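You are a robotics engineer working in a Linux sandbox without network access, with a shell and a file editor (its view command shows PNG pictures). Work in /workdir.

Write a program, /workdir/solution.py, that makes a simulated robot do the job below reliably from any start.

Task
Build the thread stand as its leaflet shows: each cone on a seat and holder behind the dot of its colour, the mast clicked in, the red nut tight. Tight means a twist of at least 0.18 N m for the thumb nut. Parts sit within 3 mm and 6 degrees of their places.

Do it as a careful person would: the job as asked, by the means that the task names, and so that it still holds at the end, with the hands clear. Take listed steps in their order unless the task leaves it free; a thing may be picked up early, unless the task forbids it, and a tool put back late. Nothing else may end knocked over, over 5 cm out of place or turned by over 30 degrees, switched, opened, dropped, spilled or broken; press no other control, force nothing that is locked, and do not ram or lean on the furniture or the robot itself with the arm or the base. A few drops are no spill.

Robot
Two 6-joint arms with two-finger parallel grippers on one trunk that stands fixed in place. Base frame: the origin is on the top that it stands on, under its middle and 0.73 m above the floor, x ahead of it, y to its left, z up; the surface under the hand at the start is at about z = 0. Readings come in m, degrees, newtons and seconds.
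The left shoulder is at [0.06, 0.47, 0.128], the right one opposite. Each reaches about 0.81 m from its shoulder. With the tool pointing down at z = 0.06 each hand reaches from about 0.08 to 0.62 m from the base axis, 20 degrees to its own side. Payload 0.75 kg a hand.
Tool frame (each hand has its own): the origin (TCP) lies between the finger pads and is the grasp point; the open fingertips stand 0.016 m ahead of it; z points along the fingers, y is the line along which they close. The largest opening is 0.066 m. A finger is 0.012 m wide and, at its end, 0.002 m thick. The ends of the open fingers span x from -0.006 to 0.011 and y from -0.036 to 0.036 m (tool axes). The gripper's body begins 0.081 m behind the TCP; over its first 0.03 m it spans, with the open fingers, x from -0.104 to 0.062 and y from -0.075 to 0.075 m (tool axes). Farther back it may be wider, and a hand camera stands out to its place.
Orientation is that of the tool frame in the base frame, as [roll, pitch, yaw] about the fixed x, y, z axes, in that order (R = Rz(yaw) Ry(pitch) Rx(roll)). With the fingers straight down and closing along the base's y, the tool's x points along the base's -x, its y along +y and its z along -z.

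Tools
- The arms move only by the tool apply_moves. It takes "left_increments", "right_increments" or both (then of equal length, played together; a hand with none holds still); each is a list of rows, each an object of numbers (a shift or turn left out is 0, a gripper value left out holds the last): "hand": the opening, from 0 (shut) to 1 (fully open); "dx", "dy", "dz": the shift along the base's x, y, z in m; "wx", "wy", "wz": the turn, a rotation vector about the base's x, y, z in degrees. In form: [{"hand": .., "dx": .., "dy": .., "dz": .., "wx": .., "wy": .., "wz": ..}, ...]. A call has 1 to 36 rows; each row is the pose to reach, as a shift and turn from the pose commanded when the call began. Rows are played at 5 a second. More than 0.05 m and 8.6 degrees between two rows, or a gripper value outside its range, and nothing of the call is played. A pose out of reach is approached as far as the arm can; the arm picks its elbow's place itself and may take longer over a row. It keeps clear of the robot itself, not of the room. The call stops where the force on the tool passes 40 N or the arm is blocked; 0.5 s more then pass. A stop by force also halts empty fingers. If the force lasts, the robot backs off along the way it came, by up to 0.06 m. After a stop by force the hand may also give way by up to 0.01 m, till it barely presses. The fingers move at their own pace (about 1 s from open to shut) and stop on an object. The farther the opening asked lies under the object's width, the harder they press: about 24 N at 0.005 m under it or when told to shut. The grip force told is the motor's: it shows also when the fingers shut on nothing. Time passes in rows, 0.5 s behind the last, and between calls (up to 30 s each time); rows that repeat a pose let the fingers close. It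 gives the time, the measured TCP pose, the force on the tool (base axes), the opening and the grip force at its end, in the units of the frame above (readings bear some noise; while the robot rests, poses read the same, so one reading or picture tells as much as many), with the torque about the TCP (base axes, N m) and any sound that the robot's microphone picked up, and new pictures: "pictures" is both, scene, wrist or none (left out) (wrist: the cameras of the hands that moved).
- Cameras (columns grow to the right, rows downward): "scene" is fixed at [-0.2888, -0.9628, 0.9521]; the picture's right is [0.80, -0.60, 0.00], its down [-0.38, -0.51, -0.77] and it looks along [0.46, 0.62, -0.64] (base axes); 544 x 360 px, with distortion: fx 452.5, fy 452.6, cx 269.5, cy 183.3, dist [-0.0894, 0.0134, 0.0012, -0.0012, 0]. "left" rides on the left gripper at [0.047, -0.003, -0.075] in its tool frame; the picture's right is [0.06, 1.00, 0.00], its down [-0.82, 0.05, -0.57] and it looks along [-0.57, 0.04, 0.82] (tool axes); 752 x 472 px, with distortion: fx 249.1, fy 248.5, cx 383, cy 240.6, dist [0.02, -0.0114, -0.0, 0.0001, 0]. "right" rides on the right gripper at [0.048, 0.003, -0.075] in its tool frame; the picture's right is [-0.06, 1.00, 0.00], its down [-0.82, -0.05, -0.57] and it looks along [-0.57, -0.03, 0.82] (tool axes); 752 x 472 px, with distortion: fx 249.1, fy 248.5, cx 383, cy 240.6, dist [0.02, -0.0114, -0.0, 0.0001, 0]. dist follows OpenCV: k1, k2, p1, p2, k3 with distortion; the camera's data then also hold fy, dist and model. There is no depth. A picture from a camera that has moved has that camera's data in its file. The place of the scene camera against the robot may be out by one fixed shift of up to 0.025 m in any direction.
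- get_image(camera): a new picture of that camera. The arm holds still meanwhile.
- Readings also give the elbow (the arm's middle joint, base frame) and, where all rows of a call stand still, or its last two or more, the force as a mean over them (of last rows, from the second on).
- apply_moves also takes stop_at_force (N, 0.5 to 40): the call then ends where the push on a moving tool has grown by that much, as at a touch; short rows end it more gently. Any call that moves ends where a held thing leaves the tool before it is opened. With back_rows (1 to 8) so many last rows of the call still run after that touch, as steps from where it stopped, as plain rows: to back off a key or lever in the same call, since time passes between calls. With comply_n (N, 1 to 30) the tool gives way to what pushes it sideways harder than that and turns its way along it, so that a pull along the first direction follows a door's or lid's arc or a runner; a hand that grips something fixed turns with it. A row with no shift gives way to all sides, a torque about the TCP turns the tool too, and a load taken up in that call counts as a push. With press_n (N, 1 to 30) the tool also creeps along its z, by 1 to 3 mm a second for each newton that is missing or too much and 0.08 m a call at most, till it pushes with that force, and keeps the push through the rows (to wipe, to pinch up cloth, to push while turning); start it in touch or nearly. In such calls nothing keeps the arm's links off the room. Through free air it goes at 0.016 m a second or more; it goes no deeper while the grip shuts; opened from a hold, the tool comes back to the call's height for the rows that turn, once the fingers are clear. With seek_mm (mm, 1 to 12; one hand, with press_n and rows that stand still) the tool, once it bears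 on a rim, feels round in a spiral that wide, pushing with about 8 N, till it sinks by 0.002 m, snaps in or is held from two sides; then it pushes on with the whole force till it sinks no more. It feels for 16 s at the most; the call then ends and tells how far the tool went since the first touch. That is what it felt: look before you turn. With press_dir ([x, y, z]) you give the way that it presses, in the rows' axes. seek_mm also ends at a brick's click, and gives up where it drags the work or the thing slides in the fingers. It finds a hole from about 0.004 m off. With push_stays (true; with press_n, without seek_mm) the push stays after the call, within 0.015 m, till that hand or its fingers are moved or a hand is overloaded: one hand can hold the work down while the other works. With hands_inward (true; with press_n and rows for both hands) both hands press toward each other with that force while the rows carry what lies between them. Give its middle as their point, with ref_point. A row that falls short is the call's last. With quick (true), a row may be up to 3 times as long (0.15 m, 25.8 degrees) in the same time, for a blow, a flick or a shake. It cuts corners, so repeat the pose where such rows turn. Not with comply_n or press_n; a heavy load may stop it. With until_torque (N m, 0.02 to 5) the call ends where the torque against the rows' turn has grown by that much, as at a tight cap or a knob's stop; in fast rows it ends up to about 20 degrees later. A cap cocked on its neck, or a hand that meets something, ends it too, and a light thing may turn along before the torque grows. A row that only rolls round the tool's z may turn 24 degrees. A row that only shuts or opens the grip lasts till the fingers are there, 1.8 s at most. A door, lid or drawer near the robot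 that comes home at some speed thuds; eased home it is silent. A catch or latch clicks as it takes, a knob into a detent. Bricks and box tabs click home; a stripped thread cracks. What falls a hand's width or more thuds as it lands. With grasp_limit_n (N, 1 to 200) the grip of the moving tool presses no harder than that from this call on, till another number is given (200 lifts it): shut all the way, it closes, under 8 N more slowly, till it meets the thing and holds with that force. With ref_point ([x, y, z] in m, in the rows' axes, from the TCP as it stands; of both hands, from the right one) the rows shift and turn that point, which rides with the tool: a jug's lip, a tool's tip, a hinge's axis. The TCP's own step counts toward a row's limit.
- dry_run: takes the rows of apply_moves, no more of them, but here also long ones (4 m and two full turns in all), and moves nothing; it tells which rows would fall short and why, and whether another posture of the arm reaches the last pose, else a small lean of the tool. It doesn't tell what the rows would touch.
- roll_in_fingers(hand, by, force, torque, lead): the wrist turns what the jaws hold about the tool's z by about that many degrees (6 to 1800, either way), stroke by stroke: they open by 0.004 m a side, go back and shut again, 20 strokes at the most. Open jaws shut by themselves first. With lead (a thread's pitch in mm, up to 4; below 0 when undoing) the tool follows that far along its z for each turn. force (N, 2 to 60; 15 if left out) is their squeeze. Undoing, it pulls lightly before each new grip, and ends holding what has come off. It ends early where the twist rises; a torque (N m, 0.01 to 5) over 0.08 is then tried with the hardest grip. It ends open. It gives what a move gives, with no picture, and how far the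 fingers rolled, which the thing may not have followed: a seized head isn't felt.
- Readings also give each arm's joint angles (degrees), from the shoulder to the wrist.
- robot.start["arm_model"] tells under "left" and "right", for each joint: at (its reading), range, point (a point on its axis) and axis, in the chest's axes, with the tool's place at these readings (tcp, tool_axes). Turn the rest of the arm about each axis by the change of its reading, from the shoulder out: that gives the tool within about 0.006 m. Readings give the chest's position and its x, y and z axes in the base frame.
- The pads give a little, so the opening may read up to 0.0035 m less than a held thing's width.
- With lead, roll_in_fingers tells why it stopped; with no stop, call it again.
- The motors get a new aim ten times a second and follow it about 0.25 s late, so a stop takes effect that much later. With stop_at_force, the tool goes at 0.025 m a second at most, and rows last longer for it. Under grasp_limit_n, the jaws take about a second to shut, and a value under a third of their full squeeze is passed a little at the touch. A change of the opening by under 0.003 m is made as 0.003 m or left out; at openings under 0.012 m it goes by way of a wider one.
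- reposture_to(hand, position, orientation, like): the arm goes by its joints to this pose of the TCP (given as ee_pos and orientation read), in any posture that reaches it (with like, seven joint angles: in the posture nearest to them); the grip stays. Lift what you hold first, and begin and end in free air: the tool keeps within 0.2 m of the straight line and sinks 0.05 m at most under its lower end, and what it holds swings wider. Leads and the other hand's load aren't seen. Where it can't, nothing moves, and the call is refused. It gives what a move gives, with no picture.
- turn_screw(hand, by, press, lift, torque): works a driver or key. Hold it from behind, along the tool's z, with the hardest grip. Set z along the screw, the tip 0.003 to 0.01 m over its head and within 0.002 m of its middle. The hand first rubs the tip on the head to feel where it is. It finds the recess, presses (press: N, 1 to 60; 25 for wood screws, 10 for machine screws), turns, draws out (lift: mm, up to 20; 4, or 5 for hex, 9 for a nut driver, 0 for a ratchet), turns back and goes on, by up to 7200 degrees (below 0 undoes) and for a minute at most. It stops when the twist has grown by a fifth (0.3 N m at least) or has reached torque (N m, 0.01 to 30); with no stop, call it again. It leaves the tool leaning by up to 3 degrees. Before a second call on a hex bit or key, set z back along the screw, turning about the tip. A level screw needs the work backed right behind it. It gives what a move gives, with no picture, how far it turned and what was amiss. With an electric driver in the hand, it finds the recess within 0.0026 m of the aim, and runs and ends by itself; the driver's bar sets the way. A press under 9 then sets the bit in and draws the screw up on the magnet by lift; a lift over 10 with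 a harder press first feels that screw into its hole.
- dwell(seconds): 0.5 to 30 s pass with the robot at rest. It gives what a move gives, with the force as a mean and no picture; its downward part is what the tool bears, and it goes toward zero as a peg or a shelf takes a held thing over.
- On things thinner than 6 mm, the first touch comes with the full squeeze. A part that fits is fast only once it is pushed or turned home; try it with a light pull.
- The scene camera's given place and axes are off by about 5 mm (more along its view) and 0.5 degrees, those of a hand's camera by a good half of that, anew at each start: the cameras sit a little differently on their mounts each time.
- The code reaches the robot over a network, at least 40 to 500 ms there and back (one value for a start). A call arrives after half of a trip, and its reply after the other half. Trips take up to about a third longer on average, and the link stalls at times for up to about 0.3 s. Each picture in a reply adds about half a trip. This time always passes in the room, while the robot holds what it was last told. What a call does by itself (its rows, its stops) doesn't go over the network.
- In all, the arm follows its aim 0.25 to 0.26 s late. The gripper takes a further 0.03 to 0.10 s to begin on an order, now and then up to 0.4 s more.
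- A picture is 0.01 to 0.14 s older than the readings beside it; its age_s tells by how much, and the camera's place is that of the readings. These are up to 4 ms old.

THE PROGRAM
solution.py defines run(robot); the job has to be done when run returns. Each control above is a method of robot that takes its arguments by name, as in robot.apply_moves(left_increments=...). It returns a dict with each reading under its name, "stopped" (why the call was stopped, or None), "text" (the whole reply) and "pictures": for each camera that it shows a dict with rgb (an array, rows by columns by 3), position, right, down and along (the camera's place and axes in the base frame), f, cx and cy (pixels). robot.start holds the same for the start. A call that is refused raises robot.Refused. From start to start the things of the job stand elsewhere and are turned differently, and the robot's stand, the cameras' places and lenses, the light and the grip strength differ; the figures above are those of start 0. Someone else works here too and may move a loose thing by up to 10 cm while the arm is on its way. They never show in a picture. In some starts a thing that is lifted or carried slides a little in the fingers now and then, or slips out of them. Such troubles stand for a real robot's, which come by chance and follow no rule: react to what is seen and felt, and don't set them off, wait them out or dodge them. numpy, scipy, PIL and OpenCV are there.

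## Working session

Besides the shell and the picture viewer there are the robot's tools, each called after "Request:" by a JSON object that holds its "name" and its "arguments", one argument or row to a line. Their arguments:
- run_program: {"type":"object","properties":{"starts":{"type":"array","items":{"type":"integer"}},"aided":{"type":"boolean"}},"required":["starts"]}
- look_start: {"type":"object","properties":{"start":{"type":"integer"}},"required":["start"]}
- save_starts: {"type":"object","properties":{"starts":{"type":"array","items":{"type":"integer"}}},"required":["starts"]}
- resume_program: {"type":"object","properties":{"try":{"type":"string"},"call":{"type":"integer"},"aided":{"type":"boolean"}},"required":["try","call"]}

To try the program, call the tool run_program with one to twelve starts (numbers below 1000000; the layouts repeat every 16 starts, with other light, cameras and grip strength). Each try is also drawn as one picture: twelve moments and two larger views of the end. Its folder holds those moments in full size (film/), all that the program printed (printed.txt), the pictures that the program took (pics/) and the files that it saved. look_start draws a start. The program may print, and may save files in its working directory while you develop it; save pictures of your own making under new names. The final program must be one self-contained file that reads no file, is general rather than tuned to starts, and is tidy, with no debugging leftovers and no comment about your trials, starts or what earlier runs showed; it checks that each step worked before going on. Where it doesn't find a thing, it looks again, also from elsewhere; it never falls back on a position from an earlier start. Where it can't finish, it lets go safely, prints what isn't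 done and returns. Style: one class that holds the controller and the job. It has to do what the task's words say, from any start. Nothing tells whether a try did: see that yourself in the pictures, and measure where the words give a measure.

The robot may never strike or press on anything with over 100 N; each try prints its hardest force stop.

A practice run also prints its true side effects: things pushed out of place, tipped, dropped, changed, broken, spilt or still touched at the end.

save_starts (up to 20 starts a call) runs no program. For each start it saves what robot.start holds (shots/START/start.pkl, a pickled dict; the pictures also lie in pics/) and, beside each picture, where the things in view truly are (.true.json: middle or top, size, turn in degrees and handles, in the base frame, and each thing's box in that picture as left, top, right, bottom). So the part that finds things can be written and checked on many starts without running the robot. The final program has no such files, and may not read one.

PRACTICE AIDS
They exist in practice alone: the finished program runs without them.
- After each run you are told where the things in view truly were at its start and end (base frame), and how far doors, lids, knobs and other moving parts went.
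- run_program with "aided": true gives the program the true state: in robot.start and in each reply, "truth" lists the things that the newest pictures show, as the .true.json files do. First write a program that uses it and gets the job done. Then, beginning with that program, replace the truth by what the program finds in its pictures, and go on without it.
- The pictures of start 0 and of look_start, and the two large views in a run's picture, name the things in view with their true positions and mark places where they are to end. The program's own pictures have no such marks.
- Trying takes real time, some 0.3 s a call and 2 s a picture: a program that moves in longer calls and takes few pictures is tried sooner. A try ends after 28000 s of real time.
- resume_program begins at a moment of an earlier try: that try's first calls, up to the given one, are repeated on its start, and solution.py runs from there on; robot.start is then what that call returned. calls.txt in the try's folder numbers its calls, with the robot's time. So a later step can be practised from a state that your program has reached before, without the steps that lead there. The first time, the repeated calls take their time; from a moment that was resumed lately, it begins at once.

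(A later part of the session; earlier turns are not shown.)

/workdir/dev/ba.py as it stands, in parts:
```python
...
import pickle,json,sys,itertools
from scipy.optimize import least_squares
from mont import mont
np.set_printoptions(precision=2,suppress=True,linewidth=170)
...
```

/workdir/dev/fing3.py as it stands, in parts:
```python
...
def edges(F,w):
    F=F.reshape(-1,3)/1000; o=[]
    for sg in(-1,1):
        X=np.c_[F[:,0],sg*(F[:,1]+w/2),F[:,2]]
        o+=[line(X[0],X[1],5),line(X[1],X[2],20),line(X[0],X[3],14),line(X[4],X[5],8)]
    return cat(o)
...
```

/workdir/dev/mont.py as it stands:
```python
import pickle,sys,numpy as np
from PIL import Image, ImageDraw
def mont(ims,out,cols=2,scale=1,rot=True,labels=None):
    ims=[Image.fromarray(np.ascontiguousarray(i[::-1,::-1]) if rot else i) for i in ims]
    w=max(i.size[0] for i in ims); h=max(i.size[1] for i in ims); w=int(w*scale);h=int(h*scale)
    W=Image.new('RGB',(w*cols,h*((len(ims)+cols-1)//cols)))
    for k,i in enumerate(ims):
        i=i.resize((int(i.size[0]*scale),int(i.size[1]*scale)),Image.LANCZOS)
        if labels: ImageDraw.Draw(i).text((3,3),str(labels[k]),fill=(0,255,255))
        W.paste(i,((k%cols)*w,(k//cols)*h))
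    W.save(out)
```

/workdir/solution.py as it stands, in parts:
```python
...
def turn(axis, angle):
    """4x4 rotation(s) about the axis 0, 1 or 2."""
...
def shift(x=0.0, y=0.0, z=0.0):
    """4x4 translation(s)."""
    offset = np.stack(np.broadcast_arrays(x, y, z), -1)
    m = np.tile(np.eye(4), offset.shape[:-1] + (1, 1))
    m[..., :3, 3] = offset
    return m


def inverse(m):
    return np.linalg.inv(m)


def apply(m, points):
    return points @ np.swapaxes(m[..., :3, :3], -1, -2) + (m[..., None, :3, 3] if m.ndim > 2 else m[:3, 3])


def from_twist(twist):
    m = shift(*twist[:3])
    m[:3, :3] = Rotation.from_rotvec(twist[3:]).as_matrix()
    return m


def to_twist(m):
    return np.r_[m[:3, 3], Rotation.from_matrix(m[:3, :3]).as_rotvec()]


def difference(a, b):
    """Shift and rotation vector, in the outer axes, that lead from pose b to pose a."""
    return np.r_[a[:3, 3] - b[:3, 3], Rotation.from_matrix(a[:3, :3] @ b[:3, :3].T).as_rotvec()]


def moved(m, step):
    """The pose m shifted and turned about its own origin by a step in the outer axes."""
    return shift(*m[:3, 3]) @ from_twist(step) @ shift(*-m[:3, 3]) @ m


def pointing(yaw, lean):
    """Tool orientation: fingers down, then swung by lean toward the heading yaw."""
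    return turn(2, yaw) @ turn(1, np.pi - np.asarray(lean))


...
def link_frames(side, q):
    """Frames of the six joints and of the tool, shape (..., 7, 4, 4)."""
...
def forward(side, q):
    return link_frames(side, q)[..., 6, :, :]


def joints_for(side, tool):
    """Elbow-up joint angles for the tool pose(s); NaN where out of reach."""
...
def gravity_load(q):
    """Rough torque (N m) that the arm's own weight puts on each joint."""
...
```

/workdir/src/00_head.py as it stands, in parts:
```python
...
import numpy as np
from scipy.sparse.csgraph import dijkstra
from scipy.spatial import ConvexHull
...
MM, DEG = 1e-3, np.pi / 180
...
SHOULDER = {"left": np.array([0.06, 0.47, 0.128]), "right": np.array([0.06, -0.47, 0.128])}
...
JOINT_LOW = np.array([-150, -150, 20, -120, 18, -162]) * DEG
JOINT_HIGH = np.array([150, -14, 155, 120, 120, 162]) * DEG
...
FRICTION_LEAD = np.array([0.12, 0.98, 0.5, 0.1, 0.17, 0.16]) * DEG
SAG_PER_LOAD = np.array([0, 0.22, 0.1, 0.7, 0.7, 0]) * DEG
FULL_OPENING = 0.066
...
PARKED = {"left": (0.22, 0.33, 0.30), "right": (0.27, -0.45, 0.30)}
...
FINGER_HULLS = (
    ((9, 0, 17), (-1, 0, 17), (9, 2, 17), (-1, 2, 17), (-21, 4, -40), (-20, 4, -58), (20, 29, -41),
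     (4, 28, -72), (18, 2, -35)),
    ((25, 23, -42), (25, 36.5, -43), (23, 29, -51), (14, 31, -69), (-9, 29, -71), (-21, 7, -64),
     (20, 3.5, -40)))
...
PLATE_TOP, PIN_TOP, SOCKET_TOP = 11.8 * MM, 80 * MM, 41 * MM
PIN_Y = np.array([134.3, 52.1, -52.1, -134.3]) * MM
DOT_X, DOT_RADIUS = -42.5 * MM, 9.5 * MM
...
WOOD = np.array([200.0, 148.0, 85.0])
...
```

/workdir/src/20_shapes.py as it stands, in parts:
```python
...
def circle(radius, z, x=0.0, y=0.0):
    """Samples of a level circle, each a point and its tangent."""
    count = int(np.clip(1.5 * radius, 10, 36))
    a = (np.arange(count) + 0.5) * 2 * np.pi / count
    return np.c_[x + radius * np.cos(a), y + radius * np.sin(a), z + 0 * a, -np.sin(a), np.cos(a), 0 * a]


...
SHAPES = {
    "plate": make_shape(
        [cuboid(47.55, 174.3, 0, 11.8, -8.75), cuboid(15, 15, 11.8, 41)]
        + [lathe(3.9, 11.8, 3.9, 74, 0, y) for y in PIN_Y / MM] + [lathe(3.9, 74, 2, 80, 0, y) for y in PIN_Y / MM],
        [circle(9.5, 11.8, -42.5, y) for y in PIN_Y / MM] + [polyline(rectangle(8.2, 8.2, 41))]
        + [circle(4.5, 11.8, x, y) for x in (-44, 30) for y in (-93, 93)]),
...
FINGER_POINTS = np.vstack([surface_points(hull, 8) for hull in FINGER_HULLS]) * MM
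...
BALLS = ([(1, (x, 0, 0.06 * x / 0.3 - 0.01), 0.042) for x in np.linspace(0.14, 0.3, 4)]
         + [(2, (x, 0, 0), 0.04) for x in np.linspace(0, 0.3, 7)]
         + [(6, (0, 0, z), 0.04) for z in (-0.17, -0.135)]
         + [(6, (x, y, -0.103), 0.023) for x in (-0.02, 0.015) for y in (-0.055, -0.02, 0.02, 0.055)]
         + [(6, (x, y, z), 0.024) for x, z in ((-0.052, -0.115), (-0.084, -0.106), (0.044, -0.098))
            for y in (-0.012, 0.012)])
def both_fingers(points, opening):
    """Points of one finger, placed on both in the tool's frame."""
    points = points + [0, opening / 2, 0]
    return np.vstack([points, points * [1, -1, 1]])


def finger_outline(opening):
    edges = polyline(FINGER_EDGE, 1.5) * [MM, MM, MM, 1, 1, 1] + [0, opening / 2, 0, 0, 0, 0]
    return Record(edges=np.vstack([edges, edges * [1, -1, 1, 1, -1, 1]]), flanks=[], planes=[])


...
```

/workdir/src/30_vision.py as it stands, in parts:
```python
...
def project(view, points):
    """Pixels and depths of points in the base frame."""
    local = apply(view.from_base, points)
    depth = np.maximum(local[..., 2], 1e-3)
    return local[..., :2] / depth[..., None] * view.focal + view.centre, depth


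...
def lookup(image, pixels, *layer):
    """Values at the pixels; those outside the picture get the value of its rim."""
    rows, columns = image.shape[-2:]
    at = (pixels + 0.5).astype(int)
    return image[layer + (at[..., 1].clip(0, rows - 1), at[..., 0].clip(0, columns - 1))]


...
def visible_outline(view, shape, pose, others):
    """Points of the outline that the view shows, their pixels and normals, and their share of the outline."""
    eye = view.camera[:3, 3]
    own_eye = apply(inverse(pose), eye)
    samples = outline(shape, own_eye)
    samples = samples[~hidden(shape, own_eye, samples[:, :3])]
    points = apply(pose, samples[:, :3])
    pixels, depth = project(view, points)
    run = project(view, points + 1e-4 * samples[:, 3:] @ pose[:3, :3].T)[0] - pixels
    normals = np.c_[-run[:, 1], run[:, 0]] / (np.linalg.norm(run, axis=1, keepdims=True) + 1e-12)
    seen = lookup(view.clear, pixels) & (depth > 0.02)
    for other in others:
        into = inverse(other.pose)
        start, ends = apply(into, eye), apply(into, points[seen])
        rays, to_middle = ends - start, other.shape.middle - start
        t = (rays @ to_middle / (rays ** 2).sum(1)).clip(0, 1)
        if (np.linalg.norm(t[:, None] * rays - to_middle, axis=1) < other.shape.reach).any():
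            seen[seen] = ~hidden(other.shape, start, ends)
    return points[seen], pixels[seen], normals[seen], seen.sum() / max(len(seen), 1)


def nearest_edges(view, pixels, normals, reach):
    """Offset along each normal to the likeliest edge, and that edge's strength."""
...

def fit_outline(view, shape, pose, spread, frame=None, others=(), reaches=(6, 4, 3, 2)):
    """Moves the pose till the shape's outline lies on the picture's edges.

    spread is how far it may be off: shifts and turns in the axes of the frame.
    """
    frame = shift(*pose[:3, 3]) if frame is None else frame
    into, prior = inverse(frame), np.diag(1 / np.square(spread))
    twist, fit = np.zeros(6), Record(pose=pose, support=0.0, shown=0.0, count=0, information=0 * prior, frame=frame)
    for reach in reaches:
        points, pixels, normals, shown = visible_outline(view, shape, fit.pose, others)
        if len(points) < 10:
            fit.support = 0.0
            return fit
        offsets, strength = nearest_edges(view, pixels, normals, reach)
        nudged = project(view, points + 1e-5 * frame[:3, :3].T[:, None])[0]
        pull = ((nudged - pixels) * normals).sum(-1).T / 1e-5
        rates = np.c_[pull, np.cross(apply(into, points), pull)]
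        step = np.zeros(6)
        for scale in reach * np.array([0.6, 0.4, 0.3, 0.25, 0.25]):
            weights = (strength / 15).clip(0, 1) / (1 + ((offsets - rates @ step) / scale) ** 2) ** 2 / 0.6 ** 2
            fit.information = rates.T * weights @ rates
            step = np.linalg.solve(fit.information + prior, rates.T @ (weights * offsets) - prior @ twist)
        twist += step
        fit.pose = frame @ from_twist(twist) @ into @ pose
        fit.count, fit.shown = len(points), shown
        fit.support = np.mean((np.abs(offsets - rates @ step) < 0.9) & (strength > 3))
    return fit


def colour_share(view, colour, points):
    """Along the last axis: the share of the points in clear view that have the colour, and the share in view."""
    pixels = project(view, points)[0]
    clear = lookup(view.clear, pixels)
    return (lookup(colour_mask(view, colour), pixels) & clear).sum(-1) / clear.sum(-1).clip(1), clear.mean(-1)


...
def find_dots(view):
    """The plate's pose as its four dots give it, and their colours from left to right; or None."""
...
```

```bash
cd /workdir && python3 - <<'EOF'
s=open('src/30_vision.py').read()
a=s.index('def fit_outline'); b=s.index('def colour_share')
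s=s[:a]+'''def fit_outline(view, things, spread, frame=None, others=(), reaches=(6, 4, 3, 2)):
    """Moves the things, as one body, till their outlines lie on the picture's edges.

    spread is how far they may be off: shifts and turns in the axes of the frame.
    The result's pose is that of the first thing.
    """
    frame = shift(*things[0].pose[:3, 3]) if frame is None else frame
    into, prior, twist = inverse(frame), np.diag(1 / np.square(spread)), np.zeros(6)
    fit = Record(pose=things[0].pose, support=0.0, shown=0.0, count=0, information=0 * prior)
    for reach in reaches:
        body = [Record(shape=t.shape, pose=frame @ from_twist(twist) @ into @ t.pose) for t in things]
        seen = [visible_outline(view, t.shape, t.pose, [o for o in [*body, *others] if o is not t]) for t in body]
        points, pixels, normals = (np.vstack([s[k] for s in seen]) for k in range(3))
        if len(points) < 10:
            fit.support = 0.0
            return fit
        offsets, strength = nearest_edges(view, pixels, normals, reach)
        nudged = project(view, points + 1e-5 * frame[:3, :3].T[:, None])[0]
        pull = ((nudged - pixels) * normals).sum(-1).T / 1e-5
        rates = np.c_[pull, np.cross(apply(into, points), pull)]
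        step = np.zeros(6)
        for scale in reach * np.array([0.9, 0.6, 0.45, 0.4, 0.4]):
            weights = (strength / 15).clip(0, 1) / (1 + ((offsets - rates @ step) / scale) ** 2) ** 2 / 0.6 ** 2
            fit.information = rates.T * weights @ rates
            step = np.linalg.solve(fit.information + prior, rates.T @ (weights * offsets) - prior @ twist)
        twist += step
        fit.pose = frame @ from_twist(twist) @ into @ things[0].pose
        fit.count, fit.shown = len(points), seen[0][3]
        fit.support = np.mean((np.abs(offsets - rates @ step) < 0.9) & (strength > 3))
    return fit


'''+s[b:]
s=s.replace('''        into = inverse(other.pose)
        start, ends''','''        if not seen.any():
            break
        into = inverse(other.pose)
        start, ends''')
open('src/30_vision.py','w').write(s)
s=open('src/00_head.py').read()
s=s.replace('from scipy.sparse','from scipy.optimize import least_squares\nfrom scipy.sparse')
open('src/00_head.py','w').write(s)
s=open('src/20_shapes.py').read()
s+='''

def thing(kind, pose, colour=None):
    return Record(kind=kind, shape=SHAPES[kind], pose=pose, colour=colour, placed=False, quality=0.0)


def spread_of(x, y, z, about_x, about_y, about_z):
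    return np.array([x * MM, y * MM, z * MM, about_x * DEG, about_y * DEG, about_z * DEG])
'''
open('src/20_shapes.py','w').write(s)
EOF
cat > src/40_arm.py <<'EOF'
class ThreadStandBuilder:
    """The controller of both arms, and the job."""

    def __init__(self, robot):
        self.robot = robot
        self.random = np.random.default_rng(0)
        self.arms = {side: self.new_arm(side, robot.start) for side in SHOULDER}
        self.fixtures = [thing("arm base", shift(*at[:2])) for at in SHOULDER.values()]
        self.fixtures.append(thing("camera pole", shift()))
        self.parts, self.sightings = [], []
        self.plate = self.block = self.leaflet = self.dot_colours = None
        self.floor = 0.24  # the hands stay above the tallest part until all are found

    # ------------------------------------------------------------ the arms' state

    def new_arm(self, side, reply):
        picture = reply["pictures"][side]
        lens = np.array([[picture["f"], 0, picture["cx"]], [0, picture["fy"], picture["cy"]], [0, 0, 1]])
        size = picture["rgb"].shape[1::-1]
        arm = Record(side=side, held=None, errors=np.zeros(15), lead=np.zeros(6), wood=WOOD, finger_views=[],
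                     focal=np.diag(lens)[:2], centre=lens[:2, 2], cameras=[],
                     straighten=cv2.initUndistortRectifyMap(lens, np.array(picture["dist"], float), None, lens, size,
                                                            cv2.CV_32FC2)[0])
        self.take_readings(arm, reply)
        arm.command = forward(side, arm.q - SAG_PER_LOAD * gravity_load(arm.q))
        camera = shift(*picture["position"])
        camera[:3, :3] = Rotation.from_matrix(np.transpose([picture[k] for k in ("right", "down", "along")])).as_matrix()
        arm.mount = arm.told_mount = inverse(forward(side, arm.q)) @ camera
        return arm

    @staticmethod
    def take_readings(arm, reply):
        pose = shift(*reply[arm.side + "_ee_pos"])
        pose[:3, :3] = Rotation.from_euler("xyz", reply[arm.side + "_orientation"], degrees=True).as_matrix()
        arm.q, arm.opening = joints_for(arm.side, pose), reply[arm.side + "_width"]

    @staticmethod
    def joint_errors(errors, q):
        return errors[:6] + gravity_load(q) * np.r_[0, errors[[6, 7, 8, 8]], 0]

    def tool(self, arm, q=None, errors=None):
        """The true pose of the tool at the joint readings q."""
        q, errors = arm.q if q is None else q, arm.errors if errors is None else errors
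        return forward(arm.side, q + self.joint_errors(errors, q)) @ from_twist(errors[9:])

    def solve(self, arm, tool):
        """The joint readings at which the tool truly has this pose; NaN where it can't."""
        q = joints_for(arm.side, tool @ inverse(from_twist(arm.errors[9:])))
        q = q - self.joint_errors(arm.errors, q - arm.errors[:6])
        return np.where(((JOINT_LOW < q) & (q < JOINT_HIGH)).all(-1, keepdims=True), q, np.nan)

    # ------------------------------------------------------------ moving

    def play(self, arm, path, opening=None, touching=False, **options):
        """Plays joint angles as rows, each led by what sag and friction will take away."""
        aims, lead, previous = [], arm.lead, arm.q
        for q in path:
            lead = (lead + FRICTION_LEAD * (q - previous) / (0.06 * DEG)).clip(-FRICTION_LEAD, FRICTION_LEAD)
            aims.append(q - SAG_PER_LOAD * gravity_load(q) + lead)
            previous = q
        poses = [arm.command]
        for goal in forward(arm.side, np.array(aims)):
            start, step = poses[-1], difference(goal, poses[-1])
            pieces = int(max(np.linalg.norm(step[:3]) / 0.045, np.linalg.norm(step[3:]) / (8 * DEG))) + 1
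            poses += [moved(start, step * k / pieces) for k in range(1, pieces + 1)]
        before = arm.q
        for first in range(1, len(poses), 36):
            rows = [dict(zip(("dx", "dy", "dz", "wx", "wy", "wz"),
                             (difference(pose, arm.command) / [1, 1, 1, DEG, DEG, DEG]).tolist()))
                    for pose in poses[first:first + 36]]
            if opening is not None:
                rows[0]["hand"] = float(np.clip(opening / FULL_OPENING, 0, 1))
            reply = self.robot.apply_moves(**{arm.side + "_increments": rows}, **options)
            self.take_readings(arm, reply)
            arm.command, arm.lead = poses[first + len(rows) - 1], lead
            if reply["stopped"] or "press_n" in options:
                self.forget_command(arm)
                return reply
        if not touching:
            balanced = arm.q - SAG_PER_LOAD * gravity_load(arm.q)
            implied = joints_for(arm.side, arm.command) - balanced
            arm.lead = np.where(np.abs(arm.q - before) > 0.3 * DEG, lead, implied.clip(-FRICTION_LEAD, FRICTION_LEAD))
            arm.command = forward(arm.side, balanced + 0.8 * arm.lead + 0.2 * implied)
        return reply

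    @staticmethod
    def forget_command(arm):
        """After a call that ended by itself, the robot's aim is where the arm stands."""
        arm.lead = np.zeros(6)
        arm.command = forward(arm.side, arm.q - SAG_PER_LOAD * gravity_load(arm.q))

    def slide(self, arm, goal, pace=0.015, **options):
        """Moves the tool on a straight line, by pace a row."""
        start = self.tool(arm)
        step = difference(goal, start)
        count = int(max(np.linalg.norm(step[:3]), 0.2 * np.linalg.norm(step[3:])) / pace) + 1
        path = self.solve(arm, np.array([moved(start, step * k / count) for k in range(1, count + 1)]))
        path = path[np.isfinite(path[:, 0])]
        return self.play(arm, np.vstack([path, path[-1:]]) if len(path) else [arm.q], **options)

    def settle(self, arm, goal, across=0.7 * MM, along=1.5 * MM, tries=4):
        """Corrects the tool's pose in free air until the readings agree with the goal."""
        for attempt in range(tries + 1):
            error = difference(goal, self.tool(arm))
            if np.linalg.norm(error[:2]) < across and abs(error[2]) < along and np.linalg.norm(error[3:]) < 0.8 * DEG:
                return True
            if attempt < tries:
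                self.slide(arm, goal)
        return False

    def set_opening(self, arm, opening, **options):
        """Moves only the fingers."""
        row = {"hand": float(np.clip(opening / FULL_OPENING, 0, 1))}
        self.take_readings(arm, self.robot.apply_moves(**{arm.side + "_increments": [row, row]}, **options))

    # ------------------------------------------------------------ keeping clear

    def obstacles(self):
        held = [arm.held.part for arm in self.arms.values() if arm.held]
        return [t for t in [*self.fixtures, self.plate, self.block, self.leaflet, *self.parts]
                if t and not any(t is part for part in held)]

    def balls(self, arm, q):
        frames = link_frames(arm.side, q + arm.errors[:6])
        return np.stack([frames[..., link, :3, :] @ np.r_[at, 1] for link, at, _ in BALLS], -2)

    def gaps(self, arm, q, opening, obstacles, load=None):
        """For each row of q, the gaps to the table, to the other arm and to each solid near by."""
        carried = both_fingers(FINGER_POINTS, opening)
        if load:
            carried = np.vstack([carried, apply(load.pose, load.part.shape.skin)])
        balls, sizes = self.balls(arm, q), np.array([ball[2] for ball in BALLS])
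        points = np.concatenate([balls, apply(self.tool(arm, q), carried)], 1)
        radii = np.r_[sizes, np.zeros(len(carried))]
        other, = (a for a in self.arms.values() if a is not arm)
        theirs = np.vstack([self.balls(other, other.q), self.tool(other)[:3, 3]])
        apart = np.linalg.norm(balls[:, :, None] - theirs, axis=3) - sizes[:, None] - np.r_[sizes, 0.07]
        hand = np.r_[[ball[0] == 6 for ball in BALLS], np.ones(len(carried), bool)]
        columns = [(points[..., 2] - radii)[:, hand].min(1) - self.floor, apart.min((1, 2)) - 0.03]
        for obstacle in obstacles:
            for corners, planes in zip(obstacle.shape.corners, obstacle.shape.planes):
                corners = apply(obstacle.pose, corners)
                low, high = corners.min(0) - 0.025, corners.max(0) + 0.025
                rows, at = np.nonzero((points[..., 1] + radii > low[1]) & (points[..., 1] - radii < high[1])
                                      & (points[..., 0] + radii > low[0]) & (points[..., 0] - radii < high[0])
                                      & (points[..., 2] - radii < high[2]))
                if len(rows):
                    planes = planes @ inverse(obstacle.pose)
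                    columns.append(np.full(len(q), 0.025))
                    np.minimum.at(columns[-1], rows, (points[rows, at] @ planes[:, :3].T + planes[:, 3]).max(1) - radii[at])
        return np.transpose(columns)

    def joint_line(self, arm, a, b, pace):
        step = difference(*self.tool(arm, np.array([b, a])))
        count = int(max(np.linalg.norm(step[:3]), 0.2 * np.abs(b - a).max(), 0.2 * np.linalg.norm(step[3:])) / pace) + 1
        return np.linspace(a, b, count + 1)[1:]

    def route(self, arm, goal, opening):
        """The shortest way through a few via poses that keeps clear of everything; or None."""
        obstacles, ends = self.obstacles(), np.array([arm.q, goal])
        tools = self.tool(arm, ends)
        rises = shift(z=np.array([0.02, 0.045, 0.075, 0.11, 0.15, 0.2, 0.25]))
        between = self.tool(arm, ends[0] + self.random.uniform(0, 1, (60, 1)) * (ends[1] - ends[0]))
        between = shift(*self.random.uniform((-0.14, -0.12, 0), (0.06, 0.12, 0.22), (60, 3)).T) @ between
        nodes = np.vstack([ends, self.solve(arm, np.vstack([rises @ tools[0], rises @ tools[1], between]))])
        nodes = nodes[np.isfinite(nodes[:, 0])]
        at_ends = self.gaps(arm, ends, opening, obstacles, arm.held).min(1)

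        def clear(q):
            away = np.linalg.norm(self.tool(arm, q)[:, None, :3, 3] - tools[:, :3, 3], axis=2)
            need = (at_ends - 3 * MM + 0.25 * away).min(1).clip(max=0.016)
            return self.gaps(arm, q, opening, obstacles, arm.held).min(1) > need

        nodes = nodes[clear(nodes) | (np.arange(len(nodes)) < 2)]
        places = self.tool(arm, nodes)[:, :3, 3]
        lengths = (np.linalg.norm(places[:, None] - places, axis=2) + 0.01
                   + 0.08 * np.abs(nodes[:, None] - nodes).max(2))
        checked = set()
        while True:
            total, before = dijkstra(lengths, indices=1, return_predecessors=True)
            if not np.isfinite(total[0]):
                return None
            way = [0]
            while way[-1] != 1:
                way.append(before[way[-1]])
            for a, b in zip(way, way[1:]):
                if (a, b) not in checked and not clear(self.joint_line(arm, nodes[a], nodes[b], 0.012)).all():
                    lengths[a, b] = lengths[b, a] = np.inf
                    break
                checked.add((a, b))
            else:
                return nodes[way]

    def travel(self, arm, goal, opening=None):
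        """Goes to the joint angles round all obstacles; tells whether it got there."""
        way = self.route(arm, goal, max(arm.opening, opening or 0))
        if way is None:
            return False
        pace = 0.02 if arm.held else 0.028
        legs = [self.joint_line(arm, a, b, pace) for a, b in zip(way, way[1:])]
        return not self.play(arm, np.vstack([rows for leg in legs for rows in (leg, leg[-1:])]), opening)["stopped"]

    def parking(self, arm):
        return self.solve(arm, shift(*PARKED[arm.side]) @ pointing(0, 0))

    def park(self, arm):
        if np.abs(arm.q - self.parking(arm)).max() > 5 * DEG:
            self.travel(arm, self.parking(arm))

    def engage(self, arm):
        """Gets the other arm out of this one's way."""
        for other in self.arms.values():
            if other is not arm:
                self.park(other)

EOF
cat > src/50_see.py <<'EOF'
    # ------------------------------------------------------------ seeing

    def look(self, arm):
        """A new picture of the arm's camera, straightened, with the fingers masked out."""
        reply = self.robot.get_image(camera=arm.side)
        self.take_readings(arm, reply)
        rgb = reply["pictures"][arm.side]["rgb"].astype(np.float32)
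        image = cv2.GaussianBlur(cv2.remap(rgb, arm.straighten, None, cv2.INTER_CUBIC,
                                           borderMode=cv2.BORDER_REPLICATE), (0, 0), 0.6).clip(0)
        view = Record(arm=arm, q=arm.q, opening=arm.opening, image=image, focal=arm.focal, centre=arm.centre, cache={},
                      gradients=[cv2.Sobel(image, -1, *order, ksize=1, scale=0.5) for order in ((1, 0), (0, 1))])
        if len(arm.finger_views) < 5 and not arm.held:
            self.measure_mount(view)
        view.clear = self.clear_pixels(arm, arm.opening)
        return self.place_view(view)

    def place_view(self, view):
        view.tool = self.tool(view.arm, view.q)
        view.camera = view.tool @ view.arm.mount
        view.from_base = inverse(view.camera)
        return view

    @staticmethod
    def clear_pixels(arm, opening, fingers=True):
        rows, columns = arm.straighten.shape[:2]
        covered = ((arm.straighten < 1) | (arm.straighten > (columns - 2, rows - 2))).any(2).astype(np.uint8)
        covered[[0, -1]] = covered[:, [0, -1]] = 1
        lens = Record(from_base=inverse(arm.mount), focal=arm.focal, centre=arm.centre)
        for hull in FINGER_HULLS if fingers else ():
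            for corners in np.split(both_fingers(np.array(hull) * MM, opening), 2):
                cv2.fillConvexPoly(covered, cv2.convexHull(project(lens, corners)[0].clip(-9e3, 9e3).astype(np.int32)), 1)
        return cv2.dilate(covered, np.ones((7, 7), np.uint8)) == 0

    def measure_mount(self, view):
        """Finds how the camera truly sits on the hand from the fingers' edges in its picture."""
        arm = view.arm
        dusk = view.image.max(2).clip(55, 110)
        dusk = np.dstack([dusk] * 3)
        lens = Record(camera=arm.told_mount, from_base=inverse(arm.told_mount), focal=arm.focal, centre=arm.centre,
                      clear=self.clear_pixels(arm, 0, fingers=False),
                      gradients=[cv2.Sobel(dusk, -1, *order, ksize=1, scale=0.5) for order in ((1, 0), (0, 1))])
        fingers = Record(shape=finger_outline(view.opening), pose=shift())
        fit = fit_outline(lens, [fingers], spread_of(3, 3, 3, 0.15, 0.15, 0.15), arm.told_mount, (), (26, 14, 8, 4, 3, 2))
        if fit.support > 0.5:
            arm.finger_views.append(to_twist(inverse(fit.pose)))
            arm.mount = from_twist(np.median(arm.finger_views, 0)) @ arm.told_mount

    def stand(self):
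        """The plate and what sits on it."""
        return [self.plate] + [part for part in self.parts if part.placed]

    def sight_plate(self, view, guess=None):
        """The plate's pose as this view shows it; good sightings are kept for the calibration."""
        stand = [t for t in self.stand() if t.kind in ("plate", "seat", "holder")]
        others = [t for t in self.obstacles() if not any(t is s for s in stand)] + self.in_hand(view)
        if guess is not None:
            fit = fit_outline(view, [thing("plate", guess)], spread_of(15, 15, 15, 3, 3, 3), None, others,
                              (12, 9, 7, 5, 4, 3, 2, 2))
        else:
            fit = fit_outline(view, stand, spread_of(2, 2, 2, 0.4, 0.4, 0.4), view.tool, others, (5, 3, 2))
        if fit.support < 0.45 or fit.count < 60:
            return None
        exact = fit_outline(view, [Record(shape=t.shape, pose=fit.pose @ inverse(self.plate.pose) @ t.pose) for t in stand],
                            spread_of(3, 3, 3, 0.6, 0.6, 0.6), view.camera, others, (2,))
        doubt = (2 * inverse(exact.information + np.diag(spread_of(20, 20, 20, 4, 4, 4) ** -2))
                 + np.diag(spread_of(0.3, 0.3, 0.3, 0.07, 0.07, 0.07) ** 2))
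        self.sightings.append(Record(arm=view.arm, q=view.q, plate=view.from_base @ exact.pose,
                                     weights=np.linalg.cholesky(inverse(doubt)).T))
        return fit.pose

    def calibrate(self):
        """Solves for the plate's place and each arm's errors, so that all sightings agree."""
        arms = list(self.arms.values())
        usual = np.r_[np.array([1, 1, 1, 2, 2, 3, 0.1, 0.1, 1]) * DEG, spread_of(0.5, 0.5, 0.5, 0.2, 0.2, 0.2)]
        groups = [(k, arm, [s for s in self.sightings if s.arm is arm]) for k, arm in enumerate(arms)]
        groups = [(k, arm, *(np.array([getattr(s, name) for s in seen]) for name in ("q", "plate", "weights")))
                  for k, arm, seen in groups if seen]

        def misfit(x):
            plate, errors = shift(x[0], x[1]) @ turn(2, x[2]), x[3:].reshape(2, -1)
            terms = [(errors / usual).ravel()]
            for k, arm, q, seen, weights in groups:
                off = inverse(self.tool(arm, q, errors[k]) @ arm.mount) @ plate @ inverse(seen)
                twists = np.c_[off[:, :3, 3], Rotation.from_matrix(off[:, :3, :3]).as_rotvec()]
                terms.append((weights @ twists[..., None]).ravel())
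            return np.concatenate(terms)

        old = self.plate.pose
        start = np.r_[old[:2, 3], np.arctan2(old[1, 0], old[0, 0]), arms[0].errors, arms[1].errors]
        x = least_squares(misfit, start, loss="soft_l1", f_scale=2, x_scale=0.01, max_nfev=12, ftol=1e-3).x
        arms[0].errors, arms[1].errors = x[3:].reshape(2, -1)
        change = shift(x[0], x[1]) @ turn(2, x[2]) @ inverse(old)
        for t in self.stand():
            t.pose = change @ t.pose

    @staticmethod
    def in_hand(view):
        held = view.arm.held
        return [Record(shape=held.part.shape, pose=view.tool @ held.pose)] if held else []

    def next_view(self, arm, points, worth, lowest=0.27):
        """Goes to a pose, unlike the arm's earlier ones, that shows the most of the points; and looks."""
        x, y, z, swing, lean = self.random.uniform((0.08, -0.6, lowest, -110 * DEG, -15 * DEG),
                                                   (0.5, 0.6, 0.31, 110 * DEG, 35 * DEG), (1500, 5)).T
        shoulder = SHOULDER[arm.side]
        tools = shift(x, shoulder[1] + y, z) @ pointing(np.arctan2(y, x - shoulder[0]) + swing, lean)
        q = self.solve(arm, tools)
        usable = np.isfinite(q[:, 0]) & (np.abs(tools[:, 1, 3]) < 0.62) & ((tools[:, 1, 3] < 0.3) | (tools[:, 0, 3] < 0.3))
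        q, cameras = q[usable], tools[usable] @ arm.mount
        lens = Record(from_base=inverse(cameras), focal=arm.focal, centre=arm.centre)
        roomy = cv2.erode(self.clear_pixels(arm, FULL_OPENING).astype(np.uint8), np.ones((31, 31), np.uint8))
        rays = points - cameras[:, None, :3, 3]
        distance = np.linalg.norm(rays, axis=2)
        shown = lookup(roomy, project(lens, points)[0]) * (-rays[..., 2] / distance > 0.6)
        gains = (shown * worth * np.minimum(0.4 / distance, 1.4)).sum(1) / worth.sum()
        for earlier in arm.cameras:
            apart = np.linalg.norm((cameras - earlier)[:, :3] * [0.2, 0.2, 0.2, 1], axis=(1, 2))
            gains *= 1 - 0.7 * np.exp(-(apart / 0.14) ** 2)
        for k in np.argsort(-gains * (1 - 0.08 * np.abs(q - arm.q).max(1)))[:40]:
            if (self.gaps(arm, q[k:k + 1], FULL_OPENING, self.obstacles()).min() > 0.012
                    and self.travel(arm, q[k], None if arm.held else FULL_OPENING)):
                arm.cameras = arm.cameras[-5:] + [cameras[k]]
                worth[shown[k] > 0] *= 0.15
                break
        return self.look(arm)

    def plate_points(self):
        return apply(self.plate.pose, np.array([(x, y, PLATE_TOP) for y in PIN_Y for x in (DOT_X, 0.02)]))

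    def gauge_arm(self, arm, views):
        """Calibrates the arm from several views of the plate."""
        for _ in range(10):
            if sum(s.arm is arm for s in self.sightings) >= 5:
                return True
            views.append(self.next_view(arm, self.plate_points(), np.ones(8)))
            dots = find_dots(views[-1])
            if dots or sum(s.arm is arm for s in self.sightings) >= 2:
                if self.sight_plate(views[-1], dots[0] if dots else None) is not None:
                    self.calibrate()
        return sum(s.arm is arm for s in self.sightings) >= 3

    def survey(self):
        """Finds the plate, calibrates the arms on it and finds the parts."""
        right, left = self.arms["right"], self.arms["left"]
        cells = np.array([(x, y, 0) for x in np.arange(0.07, 0.62, 0.04) for y in np.arange(-0.73, 0.33, 0.04)])
        cells = cells[np.linalg.norm(cells - SHOULDER["right"] * [1, 1, 0], axis=1) > 0.12]
        worth, views = np.ones(len(cells)), []
        self.engage(right)
        while self.plate is None and len(views) < 12:
            views.append(self.next_view(right, cells, worth))
            dots = find_dots(views[-1])
            if dots:
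                self.plate, self.dot_colours = thing("plate", dots[0]), dots[1]
                self.sight_plate(views[-1], dots[0])
        if self.plate is None:
            raise RuntimeError("the base plate was not found")
        local = apply(inverse(self.plate.pose), cells)
        worth[(local[:, 0] > 0.1) & (np.abs(local[:, 1]) < 0.18)] = 0
        for arm, zone in ((right, cells[:, 1] < -0.02), (left, cells[:, 1] > -0.1)):
            self.engage(arm)
            self.gauge_arm(arm, views)
            share = worth[zone]
            for _ in range(6 if arm is right else 3):
                if (share == 1).mean() > 0.04:
                    views.append(self.next_view(arm, cells[zone], share))
            worth[zone] = share
        self.views = views

    def build(self):
        self.survey()


def run(robot):
    ThreadStandBuilder(robot).build()
EOF
cat > dev/tail.py <<'EOF'


# ======== dev only
import pickle, time, traceback, os
class _Log:
    def __init__(s, robot):
        s.r = robot; s.start = robot.start; s.Refused = robot.Refused; s.calls = [("start", {}, s.slim(robot.start))]
    def slim(s, r):
        r = dict(r); r['pictures'] = {k: dict(p, rgb=cv2.imencode('.png', p['rgb'], [cv2.IMWRITE_PNG_COMPRESSION, 1])[1]) for k, p in (r.get('pictures') or {}).items() if k != 'scene'}; return r
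    def __getattr__(s, name):
        def f(**kw):
            r = getattr(s.r, name)(**kw); s.calls.append((name, kw, s.slim(r)))
            if r.get('stopped'): dbg('STOP', name, r['stopped'])
            return r
        return f
_L = None
def dbg(*a):
    with np.printoptions(precision=2, suppress=True, linewidth=200), open('dbg.txt', 'a') as f:
        print('[%d %.0fs]' % (len(_L.calls) - 1, _L.calls[-1][2].get('time_s', 0)), *a, file=f)
def run(robot):
    global _L
    _L = _Log(robot); t = time.time()
    try: ThreadStandBuilder(_L).build()
    except Exception: traceback.print_exc(); dbg(traceback.format_exc())
    pickle.dump(_L.calls, open('log.pkl', 'wb')); print('real %.0f cpu %.0f' % (time.time() - t, time.process_time()))
EOF
cat > mk.sh <<'EOF'
#!/bin/bash
cd /workdir; python3 - <<'PY'
import glob
parts=[open(f).read().rstrip('\n') for f in sorted(glob.glob('src/[0-9]*.py'))]
out=parts[0]
for p in parts[1:]: out+=('\n\n' if p.startswith('    ') else '\n\n\n')+p
open('build.py','w').write(out+'\n'); open('solution.py','w').write(out+'\n'+open('dev/tail.py').read())
PY
python3 -m py_compile solution.py
EOF
chmod +x mk.sh; ./mk.sh
cat > dev/lib.py <<'EOF'
"""offline helpers: load the build, logs"""
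import sys,pickle,glob,time,os
sys.path[:0]=['/workdir','/workdir/dev']
import build as B
from build import *
from mont import mont
np.set_printoptions(precision=2,suppress=True,linewidth=190)
B.dbg=lambda *a:None
def fat(r): return dict(r,pictures={k:dict(p,rgb=cv2.imdecode(p['rgb'],1)) for k,p in r['pictures'].items()})
def load(run): return pickle.load(open(glob.glob(f'/workdir/runs/{run}*/log.pkl')[0],'rb'))
class One:
    "a robot that answers with a given reply"
    def __init__(s,start): s.start=start; s.reply=start
    def get_image(s,camera): return s.reply
def draw(view,things,others=(),k=1,col=(0,0,255)):
    im=cv2.resize(view.image.clip(0,255).astype(np.uint8),None,fx=k,fy=k,interpolation=cv2.INTER_CUBIC)
    for t in things:
        _,px,n,_=visible_outline(view,t.shape,t.pose,[o for o in [*things,*others] if o is not t])
        if len(px)==0: continue
        off,s=nearest_edges(view,px,n,2)
        for a,o,g in zip(px,off,s): cv2.circle(im,tuple(((a+.5)*k-.5).round().astype(int)),1 if k>1 else 0,col if abs(o)<.9 and g>3 else (255,0,255),-1)
    return im
EOF
cat > /tmp/t.py <<'EOF'
from lib import *
ims=[];D=[]
for s in range(16):
    st=pickle.load(open(f'/workdir/shots/{s}/start.pkl','rb')); b=ThreadStandBuilder(One(st))
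    for h,arm in b.arms.items():
        t=time.time(); v=b.look(arm); d=to_twist(arm.mount)-to_twist(arm.told_mount); D.append(np.r_[d[:3]/MM,difference(arm.mount,arm.told_mount)[3:]/DEG])
        dots=find_dots(v); print(s,h,len(arm.finger_views),D[-1],None if not dots else (dots[0][:2,3],''.join(c[0] for c in dots[1])),round(time.time()-t,2))
        if s<2:
            im=draw(Record(**{**vars(v),'clear':b.clear_pixels(arm,0,False)}),[Record(shape=finger_outline(v.opening),pose=v.tool)]); im[~v.clear]=im[~v.clear]*.7+[0,40,0]; ims.append(im)
print(np.mean(D,0),np.std(D,0)); mont(ims,'/tmp/a.png')
EOF
cd dev && PYTHONPATH=. python3 /tmp/t.py
```

```text
Traceback (most recent call last):
  File "/tmp/t.py", line 1, in <module>
    from lib import *
  File "/workdir/dev/lib.py", line 4, in <module>
    import build as B
  File "/workdir/build.py", line 9, in <module>
    import cv2
ModuleNotFoundError: No module named 'cv2'
```

View /tmp/a.png

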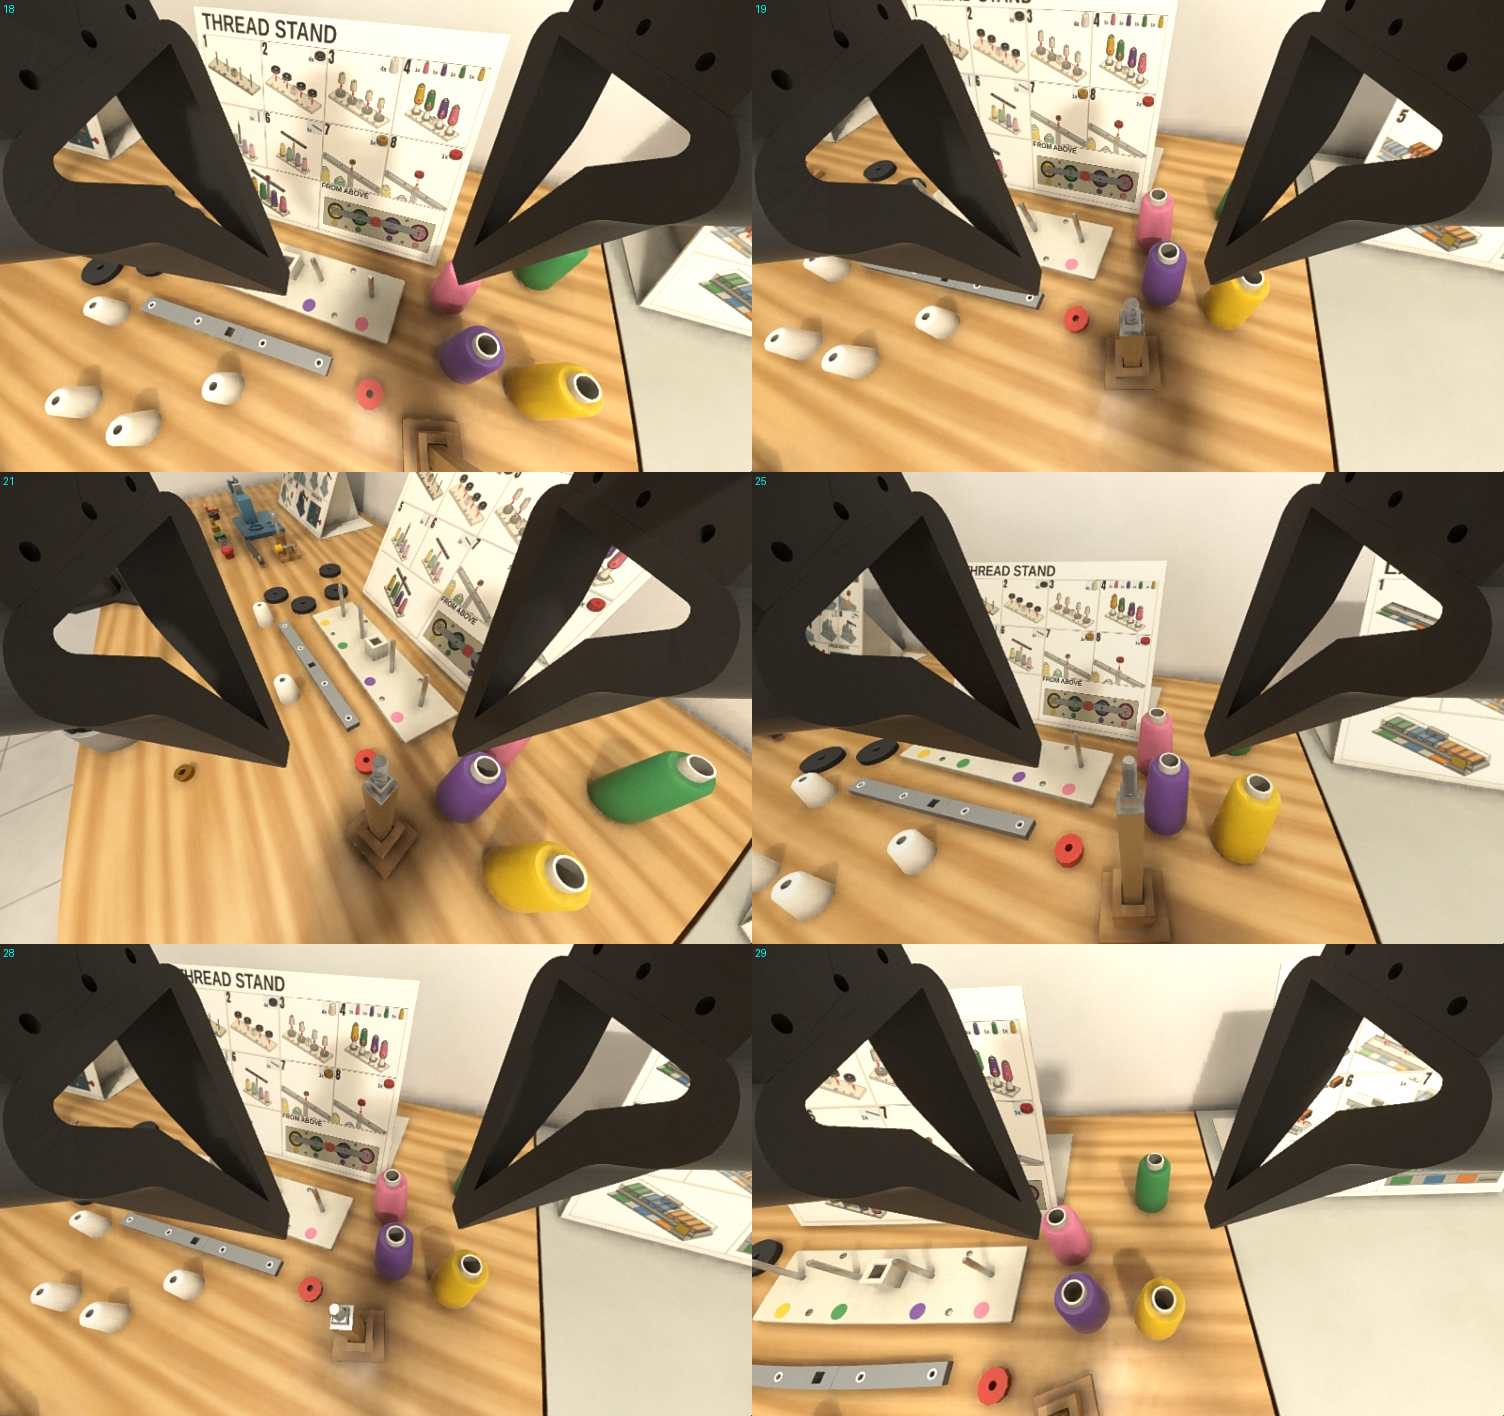

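```bash
cd /workdir/dev && cp /tmp/t.py t1.py && python3 t1.py
```

```text
0 left 1 [ 0.48  1.84  0.02  0.1   0.18 -0.17] (array([ 0.37, -0.14]), 'ygpp') 0.08
0 right 1 [ 2.18 -0.38  3.73  0.03  0.23  0.06] (array([ 0.34, -0.12]), 'ygpp') 0.07
1 left 1 [-0.5   2.72  1.63 -0.18  0.01 -0.2 ] None 0.06
1 right 1 [ 2.3   0.98 -1.84  0.04  0.04  0.03] (array([ 0.4 , -0.09]), 'ygpp') 0.06
2 left 1 [-1.86  2.58  3.38  0.12  0.03 -0.22] (array([ 0.4 , -0.15]), 'ygpp') 0.06
2 right 1 [-3.57 -1.43  4.84  0.27 -0.02 -0.04] None 0.06
3 left 1 [ 0.39 -1.43  2.7  -0.05 -0.14 -0.  ] None 0.06
3 right 1 [-4.18  0.22 -0.23  0.09  0.16  0.06] None 0.05
4 left 1 [ 1.01 -0.74 -2.18  0.03  0.19 -0.09] (array([ 0.41, -0.07]), 'ygpp') 0.06
4 right 1 [ 0.78 -1.03 -1.08 -0.06  0.13 -0.02] None 0.06
5 left 1 [ 3.04  0.74 -1.05 -0.02  0.11  0.21] None 0.06
5 right 1 [ 2.16  1.67 -0.15  0.02 -0.02  0.12] (array([ 0.43, -0.21]), 'ygpp') 0.06
6 left 1 [ 3.57  1.25 -2.35 -0.09 -0.06  0.09] (array([ 0.42, -0.1 ]), 'ygpp') 0.06
6 right 1 [ 2.55  3.06  1.18  0.2   0.09 -0.19] (array([ 0.4 , -0.06]), 'ygpp') 0.06
7 left 1 [ 0.04  3.14  2.48 -0.19 -0.09  0.05] None 0.06
7 right 1 [ 2.68  0.43 -2.02  0.09  0.2   0.06] (array([ 0.4 , -0.17]), 'ygpp') 0.05
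8 left 1 [-1.3   0.15  0.81 -0.17  0.07 -0.18] (array([ 0.4 , -0.21]), 'ygpp') 0.06
8 right 1 [-1.83 -0.79  2.42  0.15 -0.09  0.04] (array([ 0.4 , -0.21]), 'ygpp') 0.05
9 left 1 [ 1.41 -2.99 -0.88 -0.18  0.05  0.23] (array([ 0.41, -0.13]), 'ygpp') 0.06
9 right 1 [ 5.25  2.33  1.94  0.18  0.14 -0.06] (array([ 0.42, -0.14]), 'ygpp') 0.05
10 left 1 [-2.67 -1.76  6.13 -0.14 -0.06  0.03] None 0.06
10 right 1 [-2.15  1.12  1.4   0.12  0.1   0.18] (array([ 0.41, -0.09]), 'ygpp') 0.06
11 left 1 [-2.27  3.03 -1.18 -0.15 -0.02  0.05] (array([ 0.38, -0.06]), 'ygpp') 0.06
11 right 1 [-5.68 -1.59  0.49  0.36 -0.09  0.05] (array([ 0.35, -0.08]), 'ygpp') 0.06
12 left 1 [-1.56  0.7   4.11 -0.16  0.26 -0.1 ] (array([ 0.42, -0.11]), 'ygpp') 0.06
12 right 1 [ 2.67  2.25 -4.96  0.04  0.04  0.25] (array([ 0.41, -0.13]), 'ygpp') 0.06
13 left 1 [ 3.31 -1.51 -5.84  0.07 -0.12 -0.18] None 0.06
13 right 1 [-1.36  0.6   3.22 -0.02  0.16  0.1 ] (array([ 0.35, -0.13]), 'ygpp') 0.06
14 left 1 [-1.95  0.13  4.76  0.06  0.04 -0.  ] None 0.06
14 right 1 [-2.11 -0.65  1.88  0.11  0.02  0.06] (array([ 0.34, -0.11]), 'ygpp') 0.06
15 left 1 [ 1.56  0.65 -2.91 -0.27  0.19  0.24] (array([ 0.42, -0.16]), 'ygpp') 0.06
15 right 1 [-1.2   1.13  1.51  0.05  0.11  0.32] (array([ 0.4, -0.2]), 'ygpp') 0.06
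[0.04 0.51 0.69 0.01 0.06 0.02] [2.53 1.6  2.78 0.14 0.11 0.14]
```

View /tmp/a.png

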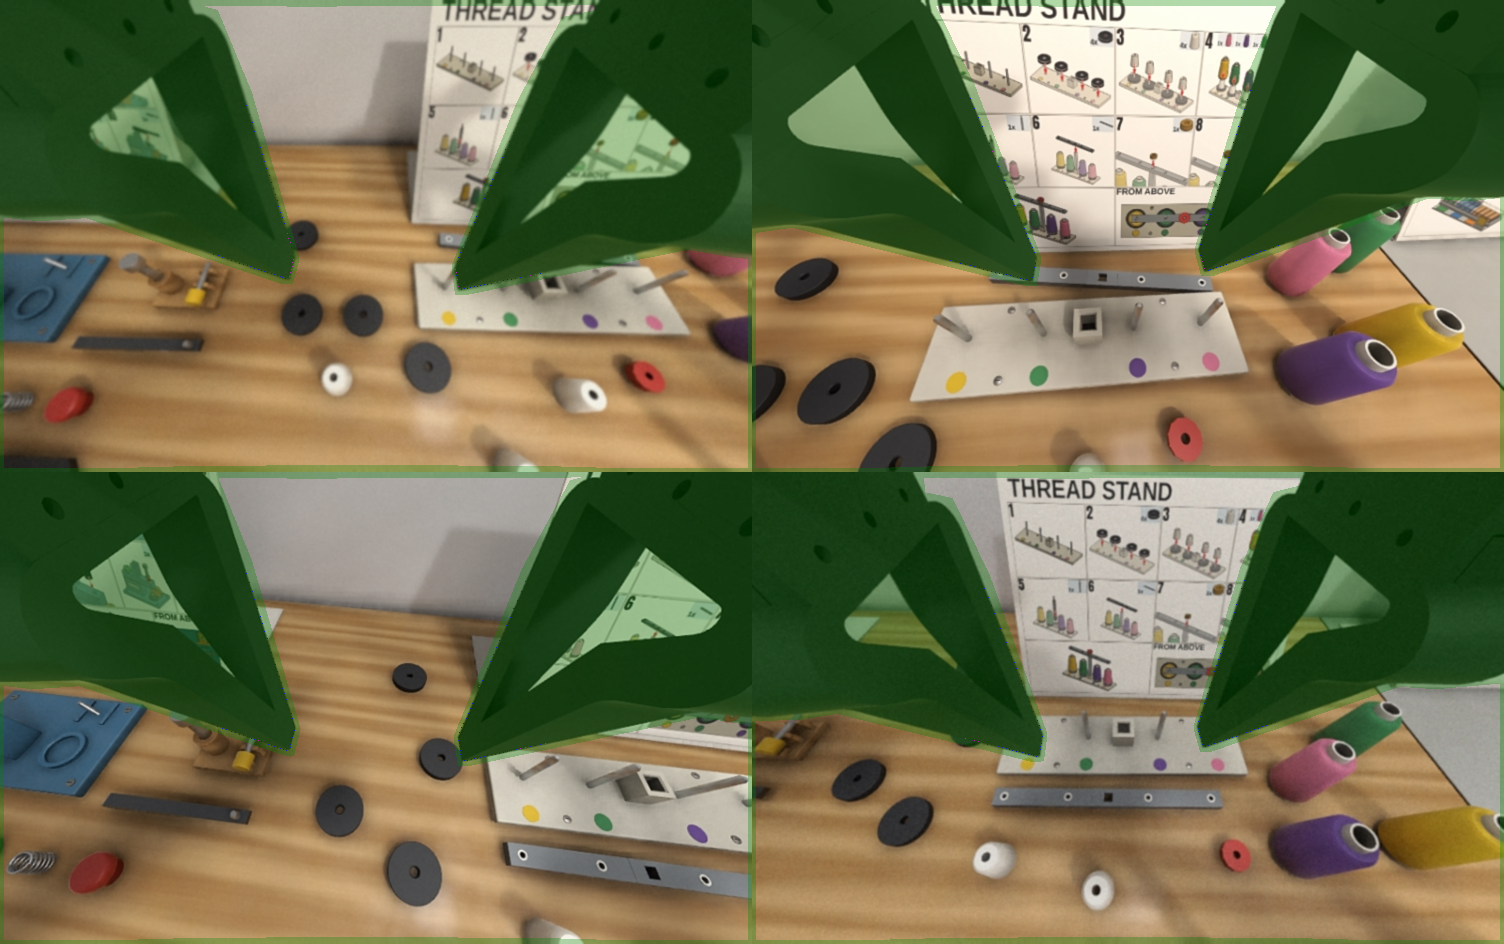

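```bash
cd /workdir && cat >> dev/tail.py <<'EOF'
def _wrap(name, after):
    f = getattr(ThreadStandBuilder, name, None)
    if f is None: return
    def g(self, *a, **k):
        t = time.process_time(); r = f(self, *a, **k); after(self, r, time.process_time() - t, *a, **k); return r
    setattr(ThreadStandBuilder, name, g)
_wrap('calibrate', lambda s, r, t: dbg('calib %.2fs' % t, s.plate.pose[:2, 3] * 1000, *[np.r_[a.errors[:9] / DEG, a.errors[9:12] / MM, a.errors[12:] / DEG] for a in s.arms.values() if s.sightings[-1].arm is a]))
_wrap('route', lambda s, r, t, *a: dbg('route %.2fs' % t, None if r is None else len(r)) if r is None or t > 1 else 0)
EOF
./mk.sh
```

```text
(no output)
```

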